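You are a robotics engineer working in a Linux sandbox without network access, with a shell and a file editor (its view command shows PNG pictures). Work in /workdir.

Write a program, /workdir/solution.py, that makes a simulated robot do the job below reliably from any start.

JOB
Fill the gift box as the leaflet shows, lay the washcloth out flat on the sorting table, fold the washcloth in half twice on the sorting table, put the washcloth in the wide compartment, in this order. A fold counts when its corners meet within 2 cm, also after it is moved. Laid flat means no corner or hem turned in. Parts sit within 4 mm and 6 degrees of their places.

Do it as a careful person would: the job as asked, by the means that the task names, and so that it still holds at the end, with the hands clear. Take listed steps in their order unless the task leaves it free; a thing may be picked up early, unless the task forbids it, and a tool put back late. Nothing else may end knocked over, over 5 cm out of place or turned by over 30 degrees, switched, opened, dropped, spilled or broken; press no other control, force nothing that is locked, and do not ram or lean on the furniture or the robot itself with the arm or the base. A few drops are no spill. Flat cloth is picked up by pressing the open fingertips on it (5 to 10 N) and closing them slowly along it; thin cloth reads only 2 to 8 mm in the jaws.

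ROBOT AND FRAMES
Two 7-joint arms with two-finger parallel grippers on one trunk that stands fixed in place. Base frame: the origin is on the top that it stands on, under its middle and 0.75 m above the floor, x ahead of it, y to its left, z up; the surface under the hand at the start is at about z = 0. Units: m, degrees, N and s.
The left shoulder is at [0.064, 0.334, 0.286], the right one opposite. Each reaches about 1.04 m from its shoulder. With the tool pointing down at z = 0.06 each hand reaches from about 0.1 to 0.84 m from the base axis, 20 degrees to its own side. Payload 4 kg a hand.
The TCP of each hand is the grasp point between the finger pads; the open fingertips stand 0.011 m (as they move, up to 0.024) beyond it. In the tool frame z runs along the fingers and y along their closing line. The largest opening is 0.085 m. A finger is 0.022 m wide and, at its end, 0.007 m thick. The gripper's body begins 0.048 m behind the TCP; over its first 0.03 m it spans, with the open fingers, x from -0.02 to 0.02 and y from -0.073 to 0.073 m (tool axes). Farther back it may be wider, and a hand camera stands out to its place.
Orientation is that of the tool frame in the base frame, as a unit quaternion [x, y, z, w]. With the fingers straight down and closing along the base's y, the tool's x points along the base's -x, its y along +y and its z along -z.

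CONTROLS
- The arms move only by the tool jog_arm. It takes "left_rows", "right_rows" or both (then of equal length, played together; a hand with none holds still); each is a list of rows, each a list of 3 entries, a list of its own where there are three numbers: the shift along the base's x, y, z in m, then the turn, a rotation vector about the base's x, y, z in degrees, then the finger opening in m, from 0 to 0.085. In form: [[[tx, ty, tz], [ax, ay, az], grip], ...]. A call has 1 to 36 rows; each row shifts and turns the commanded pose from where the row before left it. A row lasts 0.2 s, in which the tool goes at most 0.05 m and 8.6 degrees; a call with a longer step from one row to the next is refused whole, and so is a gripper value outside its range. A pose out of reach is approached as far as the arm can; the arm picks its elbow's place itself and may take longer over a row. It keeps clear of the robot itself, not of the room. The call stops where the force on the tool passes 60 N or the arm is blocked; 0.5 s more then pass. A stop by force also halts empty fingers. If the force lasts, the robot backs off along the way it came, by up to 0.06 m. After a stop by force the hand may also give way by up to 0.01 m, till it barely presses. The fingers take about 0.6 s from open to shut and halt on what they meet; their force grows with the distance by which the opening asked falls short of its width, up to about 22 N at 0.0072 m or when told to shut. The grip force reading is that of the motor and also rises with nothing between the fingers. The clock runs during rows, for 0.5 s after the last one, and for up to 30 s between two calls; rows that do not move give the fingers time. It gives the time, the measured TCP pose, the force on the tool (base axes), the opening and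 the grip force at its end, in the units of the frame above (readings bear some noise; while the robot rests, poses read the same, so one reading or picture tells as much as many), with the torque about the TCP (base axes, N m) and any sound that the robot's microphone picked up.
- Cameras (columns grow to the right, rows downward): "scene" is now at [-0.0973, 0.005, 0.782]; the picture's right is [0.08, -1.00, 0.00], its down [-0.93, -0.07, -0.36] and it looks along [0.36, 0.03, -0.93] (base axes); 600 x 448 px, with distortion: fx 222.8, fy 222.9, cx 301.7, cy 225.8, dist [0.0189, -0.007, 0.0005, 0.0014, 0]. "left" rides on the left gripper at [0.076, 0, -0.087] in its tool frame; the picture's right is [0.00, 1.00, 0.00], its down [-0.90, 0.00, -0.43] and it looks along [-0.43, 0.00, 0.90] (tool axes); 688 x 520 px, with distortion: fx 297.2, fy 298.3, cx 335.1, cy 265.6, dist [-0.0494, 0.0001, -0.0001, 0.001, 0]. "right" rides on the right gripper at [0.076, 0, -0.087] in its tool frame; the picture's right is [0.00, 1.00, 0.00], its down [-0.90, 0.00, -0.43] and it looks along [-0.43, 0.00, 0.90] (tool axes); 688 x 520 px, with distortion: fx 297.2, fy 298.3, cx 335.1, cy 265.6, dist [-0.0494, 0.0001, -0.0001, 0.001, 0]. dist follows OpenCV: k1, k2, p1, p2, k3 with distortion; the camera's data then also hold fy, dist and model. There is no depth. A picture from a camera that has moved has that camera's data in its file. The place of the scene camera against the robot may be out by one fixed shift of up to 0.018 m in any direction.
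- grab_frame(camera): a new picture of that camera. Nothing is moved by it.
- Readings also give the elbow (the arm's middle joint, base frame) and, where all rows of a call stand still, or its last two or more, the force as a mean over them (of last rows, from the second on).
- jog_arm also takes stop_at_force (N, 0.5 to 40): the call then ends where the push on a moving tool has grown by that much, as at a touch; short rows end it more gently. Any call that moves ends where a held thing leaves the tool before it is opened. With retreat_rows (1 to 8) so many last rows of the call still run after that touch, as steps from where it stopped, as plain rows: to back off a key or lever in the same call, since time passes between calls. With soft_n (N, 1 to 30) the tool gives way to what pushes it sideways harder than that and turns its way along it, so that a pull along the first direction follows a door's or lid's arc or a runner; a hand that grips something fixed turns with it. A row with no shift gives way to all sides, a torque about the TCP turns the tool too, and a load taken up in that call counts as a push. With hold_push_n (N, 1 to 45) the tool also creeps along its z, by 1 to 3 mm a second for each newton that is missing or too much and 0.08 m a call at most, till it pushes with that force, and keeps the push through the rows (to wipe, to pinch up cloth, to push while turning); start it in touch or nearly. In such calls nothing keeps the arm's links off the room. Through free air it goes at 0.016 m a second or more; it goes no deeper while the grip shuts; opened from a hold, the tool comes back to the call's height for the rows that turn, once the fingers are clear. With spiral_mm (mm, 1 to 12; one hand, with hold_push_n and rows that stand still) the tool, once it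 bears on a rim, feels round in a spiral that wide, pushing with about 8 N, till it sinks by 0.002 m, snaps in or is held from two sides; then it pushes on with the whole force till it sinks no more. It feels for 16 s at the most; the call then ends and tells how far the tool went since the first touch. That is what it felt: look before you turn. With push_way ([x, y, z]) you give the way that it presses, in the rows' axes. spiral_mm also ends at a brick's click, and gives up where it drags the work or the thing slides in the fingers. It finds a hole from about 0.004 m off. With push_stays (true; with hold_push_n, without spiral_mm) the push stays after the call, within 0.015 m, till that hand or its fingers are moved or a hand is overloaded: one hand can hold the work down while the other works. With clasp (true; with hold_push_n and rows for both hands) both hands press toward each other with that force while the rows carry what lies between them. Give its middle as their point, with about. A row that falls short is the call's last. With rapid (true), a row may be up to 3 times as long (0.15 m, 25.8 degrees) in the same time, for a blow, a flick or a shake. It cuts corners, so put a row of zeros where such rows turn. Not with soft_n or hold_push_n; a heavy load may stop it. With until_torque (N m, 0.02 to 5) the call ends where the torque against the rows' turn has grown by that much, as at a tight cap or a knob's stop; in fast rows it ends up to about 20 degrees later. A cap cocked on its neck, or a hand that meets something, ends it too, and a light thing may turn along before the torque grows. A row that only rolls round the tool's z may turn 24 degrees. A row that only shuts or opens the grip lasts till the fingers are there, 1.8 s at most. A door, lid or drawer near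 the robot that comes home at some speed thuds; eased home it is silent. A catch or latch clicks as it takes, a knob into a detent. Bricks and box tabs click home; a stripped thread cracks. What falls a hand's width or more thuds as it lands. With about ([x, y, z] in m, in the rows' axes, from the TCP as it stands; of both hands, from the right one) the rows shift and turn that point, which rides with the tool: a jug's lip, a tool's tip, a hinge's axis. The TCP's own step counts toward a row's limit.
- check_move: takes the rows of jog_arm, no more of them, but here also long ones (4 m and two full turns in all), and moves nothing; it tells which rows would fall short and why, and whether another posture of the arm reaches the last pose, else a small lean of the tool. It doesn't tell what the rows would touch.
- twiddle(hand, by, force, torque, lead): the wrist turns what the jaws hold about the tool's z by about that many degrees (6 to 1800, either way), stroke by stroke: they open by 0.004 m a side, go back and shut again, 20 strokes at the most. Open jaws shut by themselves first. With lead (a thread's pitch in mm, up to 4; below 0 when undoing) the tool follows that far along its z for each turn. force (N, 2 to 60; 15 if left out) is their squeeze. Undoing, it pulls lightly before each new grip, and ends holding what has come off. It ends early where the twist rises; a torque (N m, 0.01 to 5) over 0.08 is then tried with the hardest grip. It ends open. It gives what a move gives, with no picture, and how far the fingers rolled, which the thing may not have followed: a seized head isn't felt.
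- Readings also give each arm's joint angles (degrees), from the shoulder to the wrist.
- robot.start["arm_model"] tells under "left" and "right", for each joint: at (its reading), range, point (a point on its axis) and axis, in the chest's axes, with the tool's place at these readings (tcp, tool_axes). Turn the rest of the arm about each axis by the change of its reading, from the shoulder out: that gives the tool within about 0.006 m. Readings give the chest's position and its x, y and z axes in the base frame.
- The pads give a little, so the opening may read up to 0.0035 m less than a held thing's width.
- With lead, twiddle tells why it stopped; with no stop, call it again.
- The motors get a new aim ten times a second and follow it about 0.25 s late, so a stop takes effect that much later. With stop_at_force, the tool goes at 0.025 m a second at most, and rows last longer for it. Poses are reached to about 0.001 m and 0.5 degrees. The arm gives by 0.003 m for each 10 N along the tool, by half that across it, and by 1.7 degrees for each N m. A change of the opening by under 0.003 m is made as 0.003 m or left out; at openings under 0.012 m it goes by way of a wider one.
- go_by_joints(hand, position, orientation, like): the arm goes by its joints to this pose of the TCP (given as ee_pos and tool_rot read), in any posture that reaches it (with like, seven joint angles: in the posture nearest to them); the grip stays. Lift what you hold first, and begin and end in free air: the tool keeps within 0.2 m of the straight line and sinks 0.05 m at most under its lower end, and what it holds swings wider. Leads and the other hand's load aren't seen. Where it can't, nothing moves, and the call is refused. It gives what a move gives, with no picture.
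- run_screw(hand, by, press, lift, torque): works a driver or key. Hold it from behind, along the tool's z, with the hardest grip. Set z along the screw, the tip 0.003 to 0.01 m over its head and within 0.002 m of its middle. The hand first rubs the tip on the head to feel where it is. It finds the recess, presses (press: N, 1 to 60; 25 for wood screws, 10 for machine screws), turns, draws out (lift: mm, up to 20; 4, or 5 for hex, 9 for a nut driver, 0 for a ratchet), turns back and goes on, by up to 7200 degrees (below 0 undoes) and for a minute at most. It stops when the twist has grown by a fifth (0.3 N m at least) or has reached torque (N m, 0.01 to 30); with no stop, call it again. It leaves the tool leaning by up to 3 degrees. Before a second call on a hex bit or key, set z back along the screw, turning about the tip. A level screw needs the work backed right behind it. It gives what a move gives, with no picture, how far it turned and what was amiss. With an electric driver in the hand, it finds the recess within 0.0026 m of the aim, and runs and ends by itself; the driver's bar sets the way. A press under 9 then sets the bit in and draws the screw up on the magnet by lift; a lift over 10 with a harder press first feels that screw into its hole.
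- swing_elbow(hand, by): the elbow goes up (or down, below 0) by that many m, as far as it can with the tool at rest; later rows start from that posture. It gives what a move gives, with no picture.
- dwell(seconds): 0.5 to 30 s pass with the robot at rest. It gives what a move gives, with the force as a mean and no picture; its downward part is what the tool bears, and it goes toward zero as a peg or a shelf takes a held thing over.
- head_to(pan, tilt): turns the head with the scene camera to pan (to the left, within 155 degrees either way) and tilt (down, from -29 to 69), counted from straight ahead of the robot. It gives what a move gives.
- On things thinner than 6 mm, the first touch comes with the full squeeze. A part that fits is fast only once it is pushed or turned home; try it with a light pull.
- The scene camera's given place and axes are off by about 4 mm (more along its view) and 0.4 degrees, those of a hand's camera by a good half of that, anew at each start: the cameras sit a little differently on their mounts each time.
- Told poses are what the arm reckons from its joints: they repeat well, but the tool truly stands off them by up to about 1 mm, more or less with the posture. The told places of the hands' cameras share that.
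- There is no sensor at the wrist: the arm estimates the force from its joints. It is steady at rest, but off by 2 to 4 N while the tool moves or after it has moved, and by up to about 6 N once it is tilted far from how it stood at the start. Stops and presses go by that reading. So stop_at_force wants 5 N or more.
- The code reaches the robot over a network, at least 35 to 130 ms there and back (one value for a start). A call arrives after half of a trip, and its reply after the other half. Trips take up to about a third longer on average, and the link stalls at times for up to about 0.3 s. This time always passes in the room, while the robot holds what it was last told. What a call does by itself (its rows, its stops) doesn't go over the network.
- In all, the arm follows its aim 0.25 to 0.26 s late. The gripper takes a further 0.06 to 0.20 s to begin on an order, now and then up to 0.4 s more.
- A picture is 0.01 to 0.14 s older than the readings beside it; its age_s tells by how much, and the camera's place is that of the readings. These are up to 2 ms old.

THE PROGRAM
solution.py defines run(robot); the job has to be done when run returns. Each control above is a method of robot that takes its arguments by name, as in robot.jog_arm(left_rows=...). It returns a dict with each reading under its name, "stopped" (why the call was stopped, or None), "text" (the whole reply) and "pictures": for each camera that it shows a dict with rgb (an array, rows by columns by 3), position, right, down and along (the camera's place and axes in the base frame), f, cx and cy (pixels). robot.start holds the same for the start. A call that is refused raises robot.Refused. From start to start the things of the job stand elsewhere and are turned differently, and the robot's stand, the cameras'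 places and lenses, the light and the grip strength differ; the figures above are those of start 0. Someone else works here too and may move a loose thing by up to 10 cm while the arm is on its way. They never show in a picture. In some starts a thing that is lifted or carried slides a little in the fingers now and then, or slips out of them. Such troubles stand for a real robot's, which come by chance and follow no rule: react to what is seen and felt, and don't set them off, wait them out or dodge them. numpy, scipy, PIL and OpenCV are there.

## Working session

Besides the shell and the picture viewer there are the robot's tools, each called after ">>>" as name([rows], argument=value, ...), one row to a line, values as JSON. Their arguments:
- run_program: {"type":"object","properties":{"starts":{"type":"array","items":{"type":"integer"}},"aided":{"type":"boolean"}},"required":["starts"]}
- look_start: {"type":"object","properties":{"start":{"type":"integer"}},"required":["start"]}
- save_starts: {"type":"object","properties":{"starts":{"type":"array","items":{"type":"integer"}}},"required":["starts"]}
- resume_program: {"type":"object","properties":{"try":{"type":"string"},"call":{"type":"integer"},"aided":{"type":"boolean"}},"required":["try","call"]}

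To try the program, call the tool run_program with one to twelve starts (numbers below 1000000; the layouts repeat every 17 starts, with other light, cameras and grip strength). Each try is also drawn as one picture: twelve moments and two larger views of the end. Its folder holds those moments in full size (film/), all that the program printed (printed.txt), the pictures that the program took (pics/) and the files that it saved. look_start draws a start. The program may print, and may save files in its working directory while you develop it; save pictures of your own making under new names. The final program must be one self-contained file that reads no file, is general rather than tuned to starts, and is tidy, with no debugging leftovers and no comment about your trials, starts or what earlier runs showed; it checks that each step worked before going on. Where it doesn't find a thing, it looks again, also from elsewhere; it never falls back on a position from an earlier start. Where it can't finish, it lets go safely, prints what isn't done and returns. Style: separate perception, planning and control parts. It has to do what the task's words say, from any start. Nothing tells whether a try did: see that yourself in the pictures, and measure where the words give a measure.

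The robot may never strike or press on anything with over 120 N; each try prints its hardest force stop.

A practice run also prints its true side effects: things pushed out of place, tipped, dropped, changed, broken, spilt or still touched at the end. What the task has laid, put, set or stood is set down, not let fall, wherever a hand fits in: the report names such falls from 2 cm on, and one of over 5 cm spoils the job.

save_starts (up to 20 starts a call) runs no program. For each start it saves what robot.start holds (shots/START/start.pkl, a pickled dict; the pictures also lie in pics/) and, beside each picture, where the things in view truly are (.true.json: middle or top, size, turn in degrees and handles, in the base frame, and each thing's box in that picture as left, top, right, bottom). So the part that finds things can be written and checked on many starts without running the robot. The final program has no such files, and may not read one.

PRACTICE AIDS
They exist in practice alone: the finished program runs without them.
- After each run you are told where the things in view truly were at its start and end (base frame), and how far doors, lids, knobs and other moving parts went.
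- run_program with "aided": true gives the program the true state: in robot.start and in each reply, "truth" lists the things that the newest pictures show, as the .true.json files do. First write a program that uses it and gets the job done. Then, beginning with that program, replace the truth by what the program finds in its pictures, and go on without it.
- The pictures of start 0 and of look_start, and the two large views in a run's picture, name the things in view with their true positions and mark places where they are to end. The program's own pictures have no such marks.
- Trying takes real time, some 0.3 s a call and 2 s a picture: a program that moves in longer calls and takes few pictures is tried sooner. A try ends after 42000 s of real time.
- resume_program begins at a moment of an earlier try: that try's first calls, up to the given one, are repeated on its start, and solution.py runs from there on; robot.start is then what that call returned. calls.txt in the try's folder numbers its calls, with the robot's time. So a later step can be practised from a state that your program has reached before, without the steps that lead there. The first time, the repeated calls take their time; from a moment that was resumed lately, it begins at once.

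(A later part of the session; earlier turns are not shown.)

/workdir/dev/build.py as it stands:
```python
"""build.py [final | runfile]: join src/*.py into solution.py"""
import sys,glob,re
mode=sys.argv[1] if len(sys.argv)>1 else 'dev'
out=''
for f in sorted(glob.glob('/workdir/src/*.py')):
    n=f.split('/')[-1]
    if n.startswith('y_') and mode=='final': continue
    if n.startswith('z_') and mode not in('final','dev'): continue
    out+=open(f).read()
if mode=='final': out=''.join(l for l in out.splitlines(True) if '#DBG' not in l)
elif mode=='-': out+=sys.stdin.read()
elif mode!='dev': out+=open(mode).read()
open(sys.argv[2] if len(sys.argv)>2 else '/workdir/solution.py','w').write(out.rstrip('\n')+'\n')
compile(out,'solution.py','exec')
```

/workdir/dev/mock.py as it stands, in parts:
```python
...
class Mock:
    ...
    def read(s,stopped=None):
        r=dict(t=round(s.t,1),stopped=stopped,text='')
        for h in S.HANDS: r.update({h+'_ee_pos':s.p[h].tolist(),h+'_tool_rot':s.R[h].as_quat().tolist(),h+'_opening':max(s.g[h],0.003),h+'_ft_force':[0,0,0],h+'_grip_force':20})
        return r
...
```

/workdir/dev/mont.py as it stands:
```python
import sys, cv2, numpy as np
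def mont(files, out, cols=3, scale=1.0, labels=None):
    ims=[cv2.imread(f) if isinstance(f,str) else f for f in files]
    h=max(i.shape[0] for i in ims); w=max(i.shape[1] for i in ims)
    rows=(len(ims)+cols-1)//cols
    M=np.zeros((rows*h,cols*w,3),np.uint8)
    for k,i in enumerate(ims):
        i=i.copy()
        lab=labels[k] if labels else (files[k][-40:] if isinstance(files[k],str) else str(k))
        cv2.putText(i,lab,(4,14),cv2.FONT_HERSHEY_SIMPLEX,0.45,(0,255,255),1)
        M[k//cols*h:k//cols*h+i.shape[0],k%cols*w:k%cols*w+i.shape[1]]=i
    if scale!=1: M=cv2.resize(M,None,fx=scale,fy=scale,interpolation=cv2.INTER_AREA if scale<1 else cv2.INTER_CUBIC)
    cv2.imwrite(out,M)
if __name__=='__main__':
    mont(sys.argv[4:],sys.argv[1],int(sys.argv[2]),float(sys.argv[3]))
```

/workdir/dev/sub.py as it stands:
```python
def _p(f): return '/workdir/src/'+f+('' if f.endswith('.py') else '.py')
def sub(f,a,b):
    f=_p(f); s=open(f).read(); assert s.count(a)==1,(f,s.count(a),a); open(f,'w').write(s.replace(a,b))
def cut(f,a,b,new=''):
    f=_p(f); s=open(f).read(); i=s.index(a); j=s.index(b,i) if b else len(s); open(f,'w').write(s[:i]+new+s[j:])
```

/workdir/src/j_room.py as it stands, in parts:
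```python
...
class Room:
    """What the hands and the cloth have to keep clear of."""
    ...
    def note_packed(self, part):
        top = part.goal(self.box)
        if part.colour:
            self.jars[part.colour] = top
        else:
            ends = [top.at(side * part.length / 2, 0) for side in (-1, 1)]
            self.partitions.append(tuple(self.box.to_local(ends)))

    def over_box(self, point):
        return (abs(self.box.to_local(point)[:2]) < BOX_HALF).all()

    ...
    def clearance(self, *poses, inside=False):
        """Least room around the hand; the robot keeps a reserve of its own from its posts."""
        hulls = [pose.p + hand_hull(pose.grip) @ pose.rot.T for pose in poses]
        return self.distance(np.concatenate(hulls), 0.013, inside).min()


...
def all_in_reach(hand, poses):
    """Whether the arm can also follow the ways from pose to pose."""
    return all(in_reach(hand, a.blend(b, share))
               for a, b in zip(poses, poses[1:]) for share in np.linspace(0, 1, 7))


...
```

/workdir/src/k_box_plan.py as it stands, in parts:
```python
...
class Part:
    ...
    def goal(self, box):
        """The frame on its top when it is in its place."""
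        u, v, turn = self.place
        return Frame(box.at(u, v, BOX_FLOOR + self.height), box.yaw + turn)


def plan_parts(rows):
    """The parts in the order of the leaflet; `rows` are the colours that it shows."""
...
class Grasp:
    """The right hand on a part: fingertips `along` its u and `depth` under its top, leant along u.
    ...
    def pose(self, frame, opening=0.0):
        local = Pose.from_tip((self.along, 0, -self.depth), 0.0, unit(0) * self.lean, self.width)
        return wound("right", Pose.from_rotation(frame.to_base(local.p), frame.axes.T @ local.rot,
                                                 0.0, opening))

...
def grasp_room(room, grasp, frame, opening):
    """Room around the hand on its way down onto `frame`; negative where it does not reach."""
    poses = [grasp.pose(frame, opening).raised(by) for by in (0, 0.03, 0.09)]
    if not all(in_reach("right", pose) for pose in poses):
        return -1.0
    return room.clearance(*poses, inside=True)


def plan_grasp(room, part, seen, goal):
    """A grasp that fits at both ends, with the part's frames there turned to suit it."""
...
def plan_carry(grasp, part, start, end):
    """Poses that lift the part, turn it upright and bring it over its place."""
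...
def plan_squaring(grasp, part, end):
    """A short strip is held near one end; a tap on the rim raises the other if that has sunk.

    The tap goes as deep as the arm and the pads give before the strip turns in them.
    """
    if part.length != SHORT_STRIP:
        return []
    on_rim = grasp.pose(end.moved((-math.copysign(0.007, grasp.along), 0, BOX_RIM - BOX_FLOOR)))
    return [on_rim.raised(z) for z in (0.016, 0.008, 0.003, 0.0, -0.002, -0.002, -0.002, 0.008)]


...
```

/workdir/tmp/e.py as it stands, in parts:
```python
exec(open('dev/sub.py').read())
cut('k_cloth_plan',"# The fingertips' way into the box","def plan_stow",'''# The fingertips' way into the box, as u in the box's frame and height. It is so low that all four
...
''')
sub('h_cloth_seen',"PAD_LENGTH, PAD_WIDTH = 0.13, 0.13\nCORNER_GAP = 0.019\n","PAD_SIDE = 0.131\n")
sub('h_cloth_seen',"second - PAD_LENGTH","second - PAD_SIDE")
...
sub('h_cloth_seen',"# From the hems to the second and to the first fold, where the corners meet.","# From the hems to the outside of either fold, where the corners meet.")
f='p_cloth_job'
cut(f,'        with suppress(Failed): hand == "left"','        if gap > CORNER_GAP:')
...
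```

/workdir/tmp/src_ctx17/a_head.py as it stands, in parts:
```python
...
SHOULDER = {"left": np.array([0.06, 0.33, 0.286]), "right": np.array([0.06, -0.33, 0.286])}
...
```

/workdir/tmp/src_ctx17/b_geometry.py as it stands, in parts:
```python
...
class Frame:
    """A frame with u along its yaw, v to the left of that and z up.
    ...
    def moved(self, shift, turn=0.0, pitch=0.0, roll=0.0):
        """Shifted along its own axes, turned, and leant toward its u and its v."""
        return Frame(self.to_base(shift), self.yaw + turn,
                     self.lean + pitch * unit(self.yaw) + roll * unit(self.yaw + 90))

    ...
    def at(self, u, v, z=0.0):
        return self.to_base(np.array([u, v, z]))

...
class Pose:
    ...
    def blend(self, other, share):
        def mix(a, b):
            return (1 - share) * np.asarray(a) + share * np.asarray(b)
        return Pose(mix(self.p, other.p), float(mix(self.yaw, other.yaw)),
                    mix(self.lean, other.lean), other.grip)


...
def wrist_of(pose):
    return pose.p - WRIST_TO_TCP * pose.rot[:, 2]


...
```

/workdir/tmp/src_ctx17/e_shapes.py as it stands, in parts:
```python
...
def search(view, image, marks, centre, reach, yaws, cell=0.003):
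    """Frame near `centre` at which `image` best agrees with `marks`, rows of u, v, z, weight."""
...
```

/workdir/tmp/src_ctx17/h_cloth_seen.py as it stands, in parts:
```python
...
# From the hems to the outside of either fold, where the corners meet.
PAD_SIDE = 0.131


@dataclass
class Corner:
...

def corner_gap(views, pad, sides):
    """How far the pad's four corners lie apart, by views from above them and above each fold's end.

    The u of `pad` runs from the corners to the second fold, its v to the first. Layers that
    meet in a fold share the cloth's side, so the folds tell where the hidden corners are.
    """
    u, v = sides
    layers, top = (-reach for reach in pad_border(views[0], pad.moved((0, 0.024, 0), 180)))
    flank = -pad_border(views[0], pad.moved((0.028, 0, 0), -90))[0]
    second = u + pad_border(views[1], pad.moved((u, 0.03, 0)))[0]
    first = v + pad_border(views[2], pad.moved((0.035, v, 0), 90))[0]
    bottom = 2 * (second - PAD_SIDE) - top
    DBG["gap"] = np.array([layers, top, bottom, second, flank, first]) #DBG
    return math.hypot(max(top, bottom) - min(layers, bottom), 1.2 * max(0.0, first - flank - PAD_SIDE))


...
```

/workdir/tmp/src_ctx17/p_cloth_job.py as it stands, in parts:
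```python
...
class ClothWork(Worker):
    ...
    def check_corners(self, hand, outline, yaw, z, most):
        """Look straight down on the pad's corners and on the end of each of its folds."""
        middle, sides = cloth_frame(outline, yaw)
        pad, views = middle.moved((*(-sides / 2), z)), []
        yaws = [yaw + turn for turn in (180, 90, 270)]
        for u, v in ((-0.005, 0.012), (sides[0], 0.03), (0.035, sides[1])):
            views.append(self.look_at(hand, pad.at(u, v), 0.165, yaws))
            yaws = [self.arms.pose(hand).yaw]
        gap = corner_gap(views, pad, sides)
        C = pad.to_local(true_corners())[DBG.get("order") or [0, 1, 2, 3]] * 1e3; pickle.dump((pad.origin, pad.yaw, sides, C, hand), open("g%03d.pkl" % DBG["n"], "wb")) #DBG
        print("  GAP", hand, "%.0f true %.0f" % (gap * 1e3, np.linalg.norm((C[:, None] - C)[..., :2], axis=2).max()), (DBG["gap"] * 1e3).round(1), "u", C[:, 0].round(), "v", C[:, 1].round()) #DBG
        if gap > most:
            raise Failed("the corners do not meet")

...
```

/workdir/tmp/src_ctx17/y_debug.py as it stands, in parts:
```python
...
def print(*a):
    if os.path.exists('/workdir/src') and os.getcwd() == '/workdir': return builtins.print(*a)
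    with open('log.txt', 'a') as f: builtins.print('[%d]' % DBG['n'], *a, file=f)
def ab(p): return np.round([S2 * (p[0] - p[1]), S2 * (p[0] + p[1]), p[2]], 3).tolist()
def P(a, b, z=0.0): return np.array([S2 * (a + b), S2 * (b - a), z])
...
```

```bash
cd /workdir && python3 - <<'E'
exec(open('dev/sub.py').read())
sub('k_box_plan','0.0, -0.002, -0.002, -0.002, 0.008)','0.0, -0.0018, -0.0018, -0.0018, 0.008)')
E
for d in runs/136_*; do echo $d; grep -E "GAP|starts over" $d/log.txt | tr -s ' ' | cut -c1-170; done; grep -E "FOLD|INBOX|GAP|lower|land" runs/136_start196/log.txt | tr -s ' ' | cut -c1-220
```

```text
runs/136_start189
runs/136_start190
runs/136_start191
[63] Flattening starts over: no corner came free
[70] Flattening starts over: no side corner landed in the open
[93] GAP left 14 true 17 [ 2. 15. 13.6 145.3 -0.5 135.6] u [17. 12. 4. 16.] v [15. 2. 4. 9.]
[100] GAP right 15 true 15 [ 1.2 9.5 16.3 143.9 10. 140.8] u [18. 7. 3. 10.] v [16. 13. 12. 16.]
runs/136_start192
[67] Folding starts over: stopped in row 9 (left hand): the held thing left the tool; the commanded pose is now the measured one
[72] Flattening starts over: the cloth slipped out of the fingers
[87] Flattening starts over: the right arm fell short
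[110] GAP left 15 true 18 [ 0.5 13. 14.4 144.7 -3.5 132.4] u [20. 14. 2. 15.] v [ 5. -1. 3. -0.]
[117] GAP right 12 true 17 [ -0.5 11.5 9.8 141.6 9. 137.8] u [17. 14. -0. 11.] v [11. 11. 12. 11.]
runs/136_start193
[70] Flattening starts over: the cloth slipped out of the fingers
[83] Flattening starts over: no side corner landed in the open
[85] Flattening starts over: stopped in row 13 (left hand): the held thing left the tool; the commanded pose is now the measured one
[117] GAP left 28 true 14 [ -0.5 -0.5 27. 144.2 -1.5 134.4] u [12. 5. 1. 15.] v [6. 5. 0. 4.]
[117] Folding starts over: the corners do not meet
[126] Flattening starts over: no corner of the cloth is in sight
[134] Flattening starts over: the cloth slipped out of the fingers
[162] GAP left 16 true 14 [ -0. 13.5 11. 143.3 -1. 136.4] u [12. 7. 1. 15.] v [5. 3. 1. 3.]
[169] GAP right 15 true 18 [ 5.5 20.5 9.8 146.2 13.5 143.7] u [14. 11. 7. 25.] v [17. 16. 16. 14.]
runs/136_start194
[59] Flattening starts over: the cloth slipped out of the fingers
[81] GAP left 15 true 13 [ -4. 9.5 3.8 137.6 1. 137.9] u [ 6. 3. -1. 12.] v [6. 6. 1. 2.]
[88] GAP right 15 true 16 [ 3. 18. 15.8 147.9 8. 138.3] u [20. 13. 4. 19.] v [10. 12. 12. 10.]
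runs/136_start195
[85] GAP left 13 true 12 [ -0. 11.5 11.2 142.3 -0.5 136.1] u [ 7. 2. -0. 12.] v [2. 8. 3. 1.]
[92] GAP right 15 true 13 [ 3. 13.5 17.5 146.5 9. 141. ] u [14. 5. 4. 13.] v [12. 21. 15. 12.]
runs/136_start196
[69] Flattening starts over: no side corner landed in the open
[91] GAP left 16 true 16 [ -1. 11. 3.2 138.1 1.5 141.4] u [ 5. 2. 3. 13.] v [10. 13. 0. 1.]
[98] GAP right 15 true 22 [ 2. 16. 4.2 141.1 5.5 141.2] u [ 6. 4. 6. 16.] v [11. 26. 7. 7.]
runs/136_start197
[82] Flattening starts over: the cloth slipped out of the fingers
[96] GAP left 15 true 15 [ -1. 12.5 9.9 142.2 -2.5 133. ] u [10. 7. -1. 14.] v [ 5. -1. 2. 3.]
[103] GAP right 17 true 17 [ 2. 18.5 6.8 143.7 6.5 140.9] u [11. 15. 4. 19.] v [ 9. 7. 17. 12.]
runs/136_start198
[81] GAP left 14 true 14 [ 1.5 13.5 9.8 142.7 -1. 135.4] u [14. 8. 4. 15.] v [11. 2. 1. 3.]
[88] GAP right 12 true 9 [ 4. 15.5 13.5 145.5 12. 142.4] u [12. 7. 5. 14.] v [15. 16. 15. 14.]
runs/136_start199
[79] GAP left 15 true 12 [ -2. 11.5 8. 140.7 -1.5 134.9] u [11. 7. 2. 13.] v [ 6. 2. -1. 2.]
[86] GAP right 16 true 16 [ 2. 18. 11.2 145.6 7.5 138.6] u [10. 6. 3. 19.] v [ 9. 14. 9. 8.]
runs/136_start200
[89] GAP left 12 true 11 [ 1.7 11. 8.3 140.7 -1. 136.8] u [15. 8. 5. 10.] v [6. 7. 1. 6.]
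[96] GAP right 11 true 16 [ 2.5 7. 13.7 141.4 14. 138.2] u [22. 12. 8. 5.] v [15. 23. 16. 17.]
[69] Flattening starts over: no side corner landed in the open
[79] lower left [0.019, -0.007, 0.004] c1:1mm
[80] lower right [0.024, 0.002, 0.004] c0:1mm
[81] lower left [-0.0, 0.002, -0.0] c1:1mm
[82] lower right [-0.0, -0.001, 0.0] c0:2mm
[82] land {'left': ([0.133, -0.006, 0.02], [0.0, 0.0]), 'right': ([0.365, -0.016, 0.02], [-7.0, -7.0])}
[83] FOLD rect [0.2744 0.1342] area 0.0351 gap3d 0.022 xy 0.012 top 0.021 W [-2, 4, 11] E [-12, 0, 21]
[84] FOLD rect [0.2747 0.1341] area 0.0352 gap3d 0.022 xy 0.013 top 0.021 W [-3, 4, 11] E [-13, 0, 21]
[85] FOLD rect [0.2745 0.1342] area 0.0352 gap3d 0.022 xy 0.013 top 0.021 W [-4, 4, 11] E [-13, 0, 21]
[87] lower left [0.003, -0.004, 0.011] c2:126mm
[87] land {'left': ([0.241, 0.027, 0.026], [0.0, 0.0])}
[88] FOLD rect [0.1391 0.1364] area 0.0180 gap3d 0.026 xy 0.016 top 0.036 [[0, 0, 3], [-3, 3, 8], [-2, -10, 12], [8, -9, 26]]
[91] GAP left 16 true 16 [ -1. 11. 3.2 138.1 1.5 141.4] u [ 5. 2. 3. 13.] v [10. 13. 0. 1.]
[94] INBOX gap3d 0.031 xy 0.028 top 0.046 [[0, 0, 13], [10, 8, 20], [-12, 2, 16], [-12, -9, 33]] [-0.058, 0.128, 0.02] [-0.064 0.131] [0.145 0.141] area 0.0189
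[95] INBOX gap3d 0.025 xy 0.022 top 0.044 [[0, 0, 13], [15, 2, 19], [-4, 1, 20], [-4, -9, 30]] [-0.077, 0.133, 0.02] [-0.08 0.134] [0.141 0.14 ] area 0.0182
[98] GAP right 15 true 22 [ 2. 16. 4.2 141.1 5.5 141.2] u [ 6. 4. 6. 16.] v [11. 26. 7. 7.]
```

```bash
cd /workdir && cat > tmp/gapfit.py <<'E'
import glob,re,numpy as np
rows=[]
for f in sorted(glob.glob('runs/*/log.txt')):
    if int(f.split('/')[1][:3])<120: continue
    for l in open(f):
        m=re.search(r'GAP (\w+) (\d+) true (\d+) \[(.*?)\] u \[(.*?)\] v \[(.*?)\]',l)
        if m and len(m.group(4).split())==6:
            rows.append((f.split('/')[1],m.group(1),int(m.group(3)),*[np.array(m.group(k).split(),float) for k in (4,5,6)]))
for hand in ('right','left'):
    print(hand)
    for r,h,t,g,u,v in sorted([r for r in rows if r[1]==hand],key=lambda r:r[2]):
        layers,top,bottom,second,flank,first=g
        U=max(top,bottom)-min(layers,bottom); x=first-flank-131
        print(r,'true',t,'U %.1f (%.0f) x %.1f (%.0f)'%(U,np.ptp(u),x,np.ptp(v)),'est %.1f'%np.hypot(U,1.2*max(0,x)),'alt %.1f'%np.hypot(U,2*max(0,x+(1.5 if hand=='right' else -2.5))))
E
python3 tmp/gapfit.py
```

```text
right
125_start170 true 8 U 16.2 (9) x -3.7 (5) est 16.2 alt 16.2
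136_start198 true 9 U 11.5 (9) x -0.6 (2) est 11.5 alt 11.6
125_start182 true 12 U 14.5 (12) x 0.4 (4) est 14.5 alt 15.0
125_start185 true 12 U 14.8 (10) x 0.0 (9) est 14.8 alt 15.1
125_start187 true 12 U 12.0 (12) x -0.7 (4) est 12.0 alt 12.1
125_start180 true 13 U 12.2 (11) x 2.5 (11) est 12.6 alt 14.6
125_start181 true 13 U 12.5 (13) x 2.4 (3) est 12.8 alt 14.7
136_start195 true 13 U 14.5 (10) x 1.0 (9) est 14.5 alt 15.3
125_start184 true 15 U 12.0 (15) x -7.4 (2) est 12.0 alt 12.0
125_start186 true 15 U 14.5 (7) x 0.5 (13) est 14.5 alt 15.0
125_start188 true 15 U 13.2 (13) x -4.0 (6) est 13.2 alt 13.2
136_start191 true 15 U 15.1 (15) x -0.2 (4) est 15.1 alt 15.3
136_start194 true 16 U 15.0 (16) x -0.7 (2) est 15.0 alt 15.1
136_start199 true 16 U 16.0 (16) x 0.1 (6) est 16.0 alt 16.3
136_start200 true 16 U 11.2 (17) x -6.8 (8) est 11.2 alt 11.2
136_start192 true 17 U 12.0 (17) x -2.2 (1) est 12.0 alt 12.0
136_start197 true 17 U 16.5 (15) x 3.4 (10) est 17.0 alt 19.2
136_start193 true 18 U 15.0 (18) x -0.8 (3) est 15.0 alt 15.1
125_start179 true 19 U 19.1 (18) x -0.2 (5) est 19.1 alt 19.3
136_start196 true 22 U 14.0 (12) x 4.7 (19) est 15.1 alt 18.7
125_start178 true 23 U 19.7 (23) x -2.3 (6) est 19.7 alt 19.7
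125_start183 true 47 U 16.1 (43) x 0.0 (18) est 16.1 alt 16.4
left
125_start170 true 10 U 17.5 (9) x 6.2 (9) est 19.0 alt 19.0
125_start180 true 10 U 13.3 (9) x 5.9 (10) est 15.1 alt 14.9
125_start182 true 11 U 13.0 (11) x 7.7 (6) est 15.9 alt 16.6
125_start185 true 11 U 13.7 (12) x 4.6 (9) est 14.8 alt 14.3
125_start188 true 11 U 12.6 (9) x 2.8 (7) est 13.0 alt 12.6
136_start200 true 11 U 9.3 (10) x 6.8 (6) est 12.4 alt 12.7
125_start183 true 12 U 15.3 (11) x 5.8 (6) est 16.8 alt 16.7
136_start195 true 12 U 11.5 (12) x 5.6 (7) est 13.3 alt 13.1
136_start199 true 12 U 13.5 (11) x 5.4 (7) est 15.0 alt 14.7
125_start178 true 13 U 20.8 (13) x 4.9 (5) est 21.6 alt 21.3
136_start194 true 13 U 13.5 (13) x 5.9 (5) est 15.2 alt 15.1
125_start181 true 14 U 11.9 (7) x 9.7 (13) est 16.6 alt 18.7
125_start186 true 14 U 14.2 (12) x 6.4 (10) est 16.1 alt 16.2
136_start193 true 14 U 27.5 (14) x 4.9 (6) est 28.1 alt 27.9
136_start193 true 14 U 13.5 (14) x 6.4 (4) est 15.5 alt 15.6
136_start198 true 14 U 12.0 (11) x 5.4 (10) est 13.6 alt 13.3
125_start184 true 15 U 13.5 (14) x 5.5 (7) est 15.0 alt 14.8
136_start197 true 15 U 13.5 (15) x 4.5 (6) est 14.5 alt 14.1
125_start179 true 16 U 11.0 (12) x 11.2 (11) est 17.4 alt 20.6
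125_start184 true 16 U 11.5 (13) x 6.0 (9) est 13.6 alt 13.5
136_start196 true 16 U 12.0 (11) x 8.9 (13) est 16.1 alt 17.5
125_start187 true 17 U 16.5 (17) x 2.4 (3) est 16.7 alt 16.5
136_start191 true 17 U 13.0 (13) x 5.1 (13) est 14.4 alt 14.0
125_start182 true 18 U 16.0 (17) x 5.4 (15) est 17.3 alt 17.0
136_start192 true 18 U 13.9 (18) x 4.9 (6) est 15.1 alt 14.7
```

```bash
cd /workdir && python3 - <<'E'
exec(open('dev/sub.py').read())
sub('h_cloth_seen','''PAD_SIDE = 0.131
''','''PAD_SIDE = 0.131
# By so much the pad is narrower once it has been pushed against the box's wall.
PAD_SQUEEZE = 0.005
''')
sub('h_cloth_seen','def corner_gap(views, pad, sides):','def corner_gap(views, pad, sides, boxed):')
sub('h_cloth_seen','''    return math.hypot(max(top, bottom) - min(layers, bottom), 1.2 * max(0.0, first - flank - PAD_SIDE))''','''    overhang = max(0.0, first - flank - PAD_SIDE + boxed * PAD_SQUEEZE)
    return math.hypot(max(top, bottom) - min(layers, bottom), 1.2 * overhang)''')
sub('p_cloth_job','gap = corner_gap(views, pad, sides)','gap = corner_gap(views, pad, sides, self.room.over_box(middle.origin))')
E
cat dev/data.py | head -40; cat > tmp/t_plan.py <<'E'
exec(open('dev/data.py').read())
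import time
for name,box in (("std",P(0.528,-0.065)),("l2",P(0.528,-0.115)),("l3",P(0.478,-0.115)),("l3m",P(0.4766,-0.096))):
    room=Room(); room.box=Frame(box,-45 if name!="l3m" else -46.5)
    parts=plan_parts([["pink", "yellow", "green"], ["purple", "orange", "blue"]])
    jars={'pink':(0.215,-0.037),'green':(0.14,-0.037),'purple':(0.14,-0.113),'blue':(0.215,-0.113),'orange':(0.29,-0.037),'yellow':(0.31,-0.15)}
    for c,(u,v) in jars.items(): room.jars[c]=Frame(room.box.at(u,v,0.073),0)
    for part,(u,v) in zip(parts,((0.212,0.125),(0.212,0.024),(0.212,0.075))):
        t=time.time()
        plan_grasp(room,part,Frame(room.box.at(u,v,0.048),-45),part.goal(room.box)); room.note_packed(part)
        builtins.print(name,'%.1f s'%(time.time()-t))
    for part in parts[3:]:
        t=time.time(); lid=room.jars.pop(part.colour)
        plan_grasp(room,part,lid,part.goal(room.box)); room.note_packed(part)
        builtins.print(name,'%.1f s'%(time.time()-t))
E
python3 dev/build.py dev; python3 tmp/t_plan.py 2>&1 | sed 's/depth=[0-9.]*//; s/width=[0-9.]*, wide=[0-9.]*//' | paste - - | cut -c1-150
```

```text
import sys,subprocess,pickle,glob,os
sys.path.insert(0,'/workdir/dev'); os.chdir('/workdir')
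subprocess.run('echo "" | python3 dev/build.py - tmp/lib.py',shell=True)
exec(open('/workdir/tmp/lib.py').read())
def load(run,n):
    p=pickle.load(open(f'/workdir/runs/{run}/v{n:03d}.pkl','rb')); p['rgb']=cv2.imread(f'/workdir/runs/{run}/v{n:03d}.png')[:,:,::-1].copy()
    v=View(p); T={}
    for t in p['truth'] or []: T.setdefault(t['name'],[]).append(t)
    v.T=T; v.meta=p; return v
RUNS=['039_start%d'%s for s in (0,3,27,48,67,77)]
def show(v,pts=(),gain=1.6,col=(0,255,0)):
    im=cv2.convertScaleAbs(v.rgb[:,:,::-1].copy(),alpha=gain)
    for q in v.project(np.reshape(pts,(-1,3))): cv2.circle(im,tuple((q*16).astype(int).tolist()),12,col,-1,cv2.LINE_AA,4)
    return im
from mont import mont
def calibrated(r):
    V={n:load(r,n) for n in range(1,12)}
    g=fit_box([V[n] for n in (1,2,3,4)],spot_box(V[1],(0.38,-0.5)).frame,mount_free=True)
    l=fit_box([V[11]],g.frame,NO_PLAY,True)
    V={n:load(r,n) for n in range(1,12)}
    V={n:v.remounted(g.mount if n<9 else l.mount) for n,v in V.items()}
    cr,cl=white_of(V[2],g.frame),white_of(V[11],g.frame)
    for n,v in V.items(): v.cast=cr if n<9 else cl
    return V,g.frame
np.set_printoptions(precision=1,suppress=True,linewidth=200)
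def seen(run,n):
    v=load(run,n); v.cast=v.meta['cast']; w=v.remounted(v.meta['mount']); return w
def gray(a,lo,hi): return cv2.cvtColor((np.clip((a-lo)/(hi-lo),0,1)*255).astype(np.uint8),cv2.COLOR_GRAY2BGR)
  grasp long strip Grasp(along=0.0, , lean=0, ) yaws 135 135 room 0.0120 0.0163	std 0.1 s
  grasp short strip Grasp(along=0.026, , lean=-4, ) yaws 135 45 room 0.0084 0.0130	std 0.5 s
  grasp short strip Grasp(along=-0.026, , lean=0, ) yaws 135 45 room 0.0120 0.0130	std 0.7 s
  grasp pink jar Grasp(along=0.0, , lean=-8, ) yaws 270 270 room 0.0120 0.0081	std 0.8 s
  grasp yellow jar Grasp(along=0.0, , lean=0, ) yaws 45 45 room 0.0120 0.0066	std 1.2 s
  grasp green jar Grasp(along=0.0, , lean=0, ) yaws 315 315 room 0.0120 0.0057	std 1.3 s
  grasp purple jar Grasp(along=0.0, , lean=-12, ) yaws 15 15 room 0.0120 0.0090	std 0.8 s
  grasp orange jar Grasp(along=0.0, , lean=0, ) yaws 45 45 room 0.0120 0.0066	std 1.1 s
  grasp blue jar Grasp(along=0.0, , lean=0, ) yaws 0 0 room 0.0120 0.0057	std 1.3 s
  grasp long strip Grasp(along=0.0, , lean=0, ) yaws 135 135 room 0.0120 0.0163	l2 0.1 s
  grasp short strip Grasp(along=0.02, , lean=-12, ) yaws 135 225 room 0.0084 0.0073	l2 0.5 s
  grasp short strip Grasp(along=-0.026, , lean=0, ) yaws 135 45 room 0.0120 0.0130	l2 0.7 s
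  grasp pink jar Grasp(along=0.0, , lean=8, ) yaws 105 105 room 0.0120 0.0071	l2 0.8 s
  grasp yellow jar Grasp(along=0.0, , lean=0, ) yaws 45 45 room 0.0120 0.0066	l2 1.2 s
  grasp green jar Grasp(along=0.0, , lean=0, ) yaws -15 -30 room 0.0120 0.0057	l2 1.3 s
  grasp purple jar Grasp(along=0.0, , lean=8, ) yaws 75 75 room 0.0120 0.0058	l2 0.9 s
  grasp orange jar Grasp(along=0.0, , lean=0, ) yaws 45 45 room 0.0120 0.0066	l2 1.2 s
  grasp blue jar Grasp(along=0.0, , lean=0, ) yaws 0 0 room 0.0120 0.0057	l2 1.3 s
  grasp long strip Grasp(along=0.0, , lean=8, ) yaws 135 135 room 0.0120 0.0163	l3 0.1 s
  grasp short strip Grasp(along=-0.02, , lean=28, ) yaws 135 45 room 0.0049 0.0084	l3 0.3 s
  grasp short strip Grasp(along=0.026, , lean=-4, ) yaws 315 225 room 0.0120 0.0130	l3 0.6 s
  grasp pink jar Grasp(along=0.0, , lean=-20, ) yaws 285 285 room 0.0120 0.0081	l3 0.6 s
  grasp yellow jar Grasp(along=0.0, , lean=-8, ) yaws 270 270 room 0.0120 0.0081	l3 0.8 s
  grasp green jar Grasp(along=0.0, , lean=0, ) yaws -15 -15 room 0.0120 0.0057	l3 1.3 s
  grasp purple jar Grasp(along=0.0, , lean=16, ) yaws 90 90 room 0.0120 0.0057	l3 0.6 s
  grasp orange jar Grasp(along=0.0, , lean=-8, ) yaws 255 255 room 0.0120 0.0057	l3 0.9 s
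  grasp blue jar Grasp(along=0.0, , lean=0, ) yaws 0 0 room 0.0120 0.0057	l3 1.1 s
  grasp long strip Grasp(along=0.0, , lean=8, ) yaws 135 134 room 0.0120 0.0163	l3m 0.1 s
  grasp short strip Grasp(along=0.02, , lean=-28, ) yaws 315 44 room 0.0054 0.0084	l3m 0.3 s
  grasp short strip Grasp(along=0.026, , lean=-8, ) yaws 135 44 room 0.0120 0.0114	l3m 0.5 s
  grasp pink jar Grasp(along=0.0, , lean=-20, ) yaws 284 284 room 0.0120 0.0081	l3m 0.6 s
  grasp yellow jar Grasp(along=0.0, , lean=-8, ) yaws 268 268 room 0.0120 0.0081	l3m 0.8 s
  grasp green jar Grasp(along=0.0, , lean=0, ) yaws -16 -16 room 0.0120 0.0057	l3m 1.2 s
  grasp purple jar Grasp(along=0.0, , lean=-20, ) yaws 268 268 room 0.0120 0.0057	l3m 0.6 s
  grasp orange jar Grasp(along=0.0, , lean=-8, ) yaws 268 268 room 0.0120 0.0057	l3m 0.8 s
  grasp blue jar Grasp(along=0.0, , lean=0, ) yaws -2 -2 room 0.0120 0.0057	l3m 1.0 s
```

```bash
cd /workdir && cat > tmp/t_plan2.py <<'E'
exec(open('dev/data.py').read())
room=Room(); room.box=Frame(P(0.478,-0.115),-45)
parts=plan_parts([["pink", "yellow", "green"], ["purple", "orange", "blue"]]); part=parts[1]
for b in (-0.0905,-0.0396):
 for along,lean,ys,ye in ((0.02,-28,135,225),(0.02,-28,315,225),(0.02,-32,314,44),(0.02,-28,315,45),(-0.02,28,135,45),(-0.02,28,315,45),(0.02,-28,135,45)):
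  g=Grasp(along,0.0108,lean,0.003)
  st=min([Frame(P(0.690,b,0.048),y) for y in (-45,135)],key=lambda f:abs(g.pose(f).yaw-ys))
  en=min([part.goal(room.box).moved((0,0,0),t) for t in (0,180)],key=lambda f:abs(g.pose(f).yaw-ye))
  ps=plan_carry(g,part,st,en); all_=[a.blend(b_,s) for a,b_ in zip(ps,ps[1:]) for s in np.linspace(0,1,7)]
  d=[math.dist(wrist_of(p),SHOULDER['right']) for p in all_]; k=int(np.argmin(d))
  builtins.print(b,along,lean,round(g.pose(st).yaw),round(g.pose(en).yaw),'min d %.3f'%min(d),ab(all_[k].p),round(all_[k].yaw),all_in_reach('right',ps),'end room %.4f'%grasp_room(room,g,en,g.loose),'clear %.3f'%room.clearance(*all_[7:]))
E
python3 tmp/t_plan2.py
```

```text
-0.0905 0.02 -28 135 225 min d 0.266 [0.659, -0.091, 0.078] 135 True end room 0.0092 clear 0.062
-0.0905 0.02 -28 315 225 min d 0.288 [0.449, -0.234, 0.144] 225 False end room 0.0092 clear 0.062
-0.0905 0.02 -32 315 45 min d 0.255 [0.607, -0.142, 0.144] 180 False end room 0.0069 clear 0.056
-0.0905 0.02 -28 315 45 min d 0.269 [0.608, -0.141, 0.144] 180 False end room -1.0000 clear 0.055
-0.0905 -0.02 28 135 45 min d 0.288 [0.449, -0.234, 0.144] 45 True end room 0.0092 clear 0.062
-0.0905 -0.02 28 315 45 min d 0.266 [0.659, -0.091, 0.078] 315 True end room 0.0092 clear 0.062
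-0.0905 0.02 -28 135 45 min d 0.266 [0.659, -0.091, 0.078] 135 True end room -1.0000 clear 0.055
-0.0396 0.02 -28 135 225 min d 0.265 [0.608, -0.102, 0.144] 180 True end room 0.0092 clear 0.062
-0.0396 0.02 -28 315 225 min d 0.288 [0.449, -0.234, 0.144] 225 True end room 0.0092 clear 0.062
-0.0396 0.02 -32 315 45 min d 0.248 [0.607, -0.103, 0.144] 180 False end room 0.0069 clear 0.056
-0.0396 0.02 -28 315 45 min d 0.265 [0.608, -0.102, 0.144] 180 True end room -1.0000 clear 0.055
-0.0396 -0.02 28 135 45 min d 0.288 [0.449, -0.234, 0.144] 45 True end room 0.0092 clear 0.062
-0.0396 -0.02 28 315 45 min d 0.288 [0.449, -0.234, 0.144] 45 True end room 0.0092 clear 0.062
-0.0396 0.02 -28 135 45 min d 0.273 [0.449, -0.171, 0.144] 45 True end room -1.0000 clear 0.055
```

```bash
cd /workdir && python3 dev/build.py final && python3 -m pyflakes solution.py 2>&1 | head; python3 dev/build.py dev
```

```text
python3.13: No module named pyflakes
```

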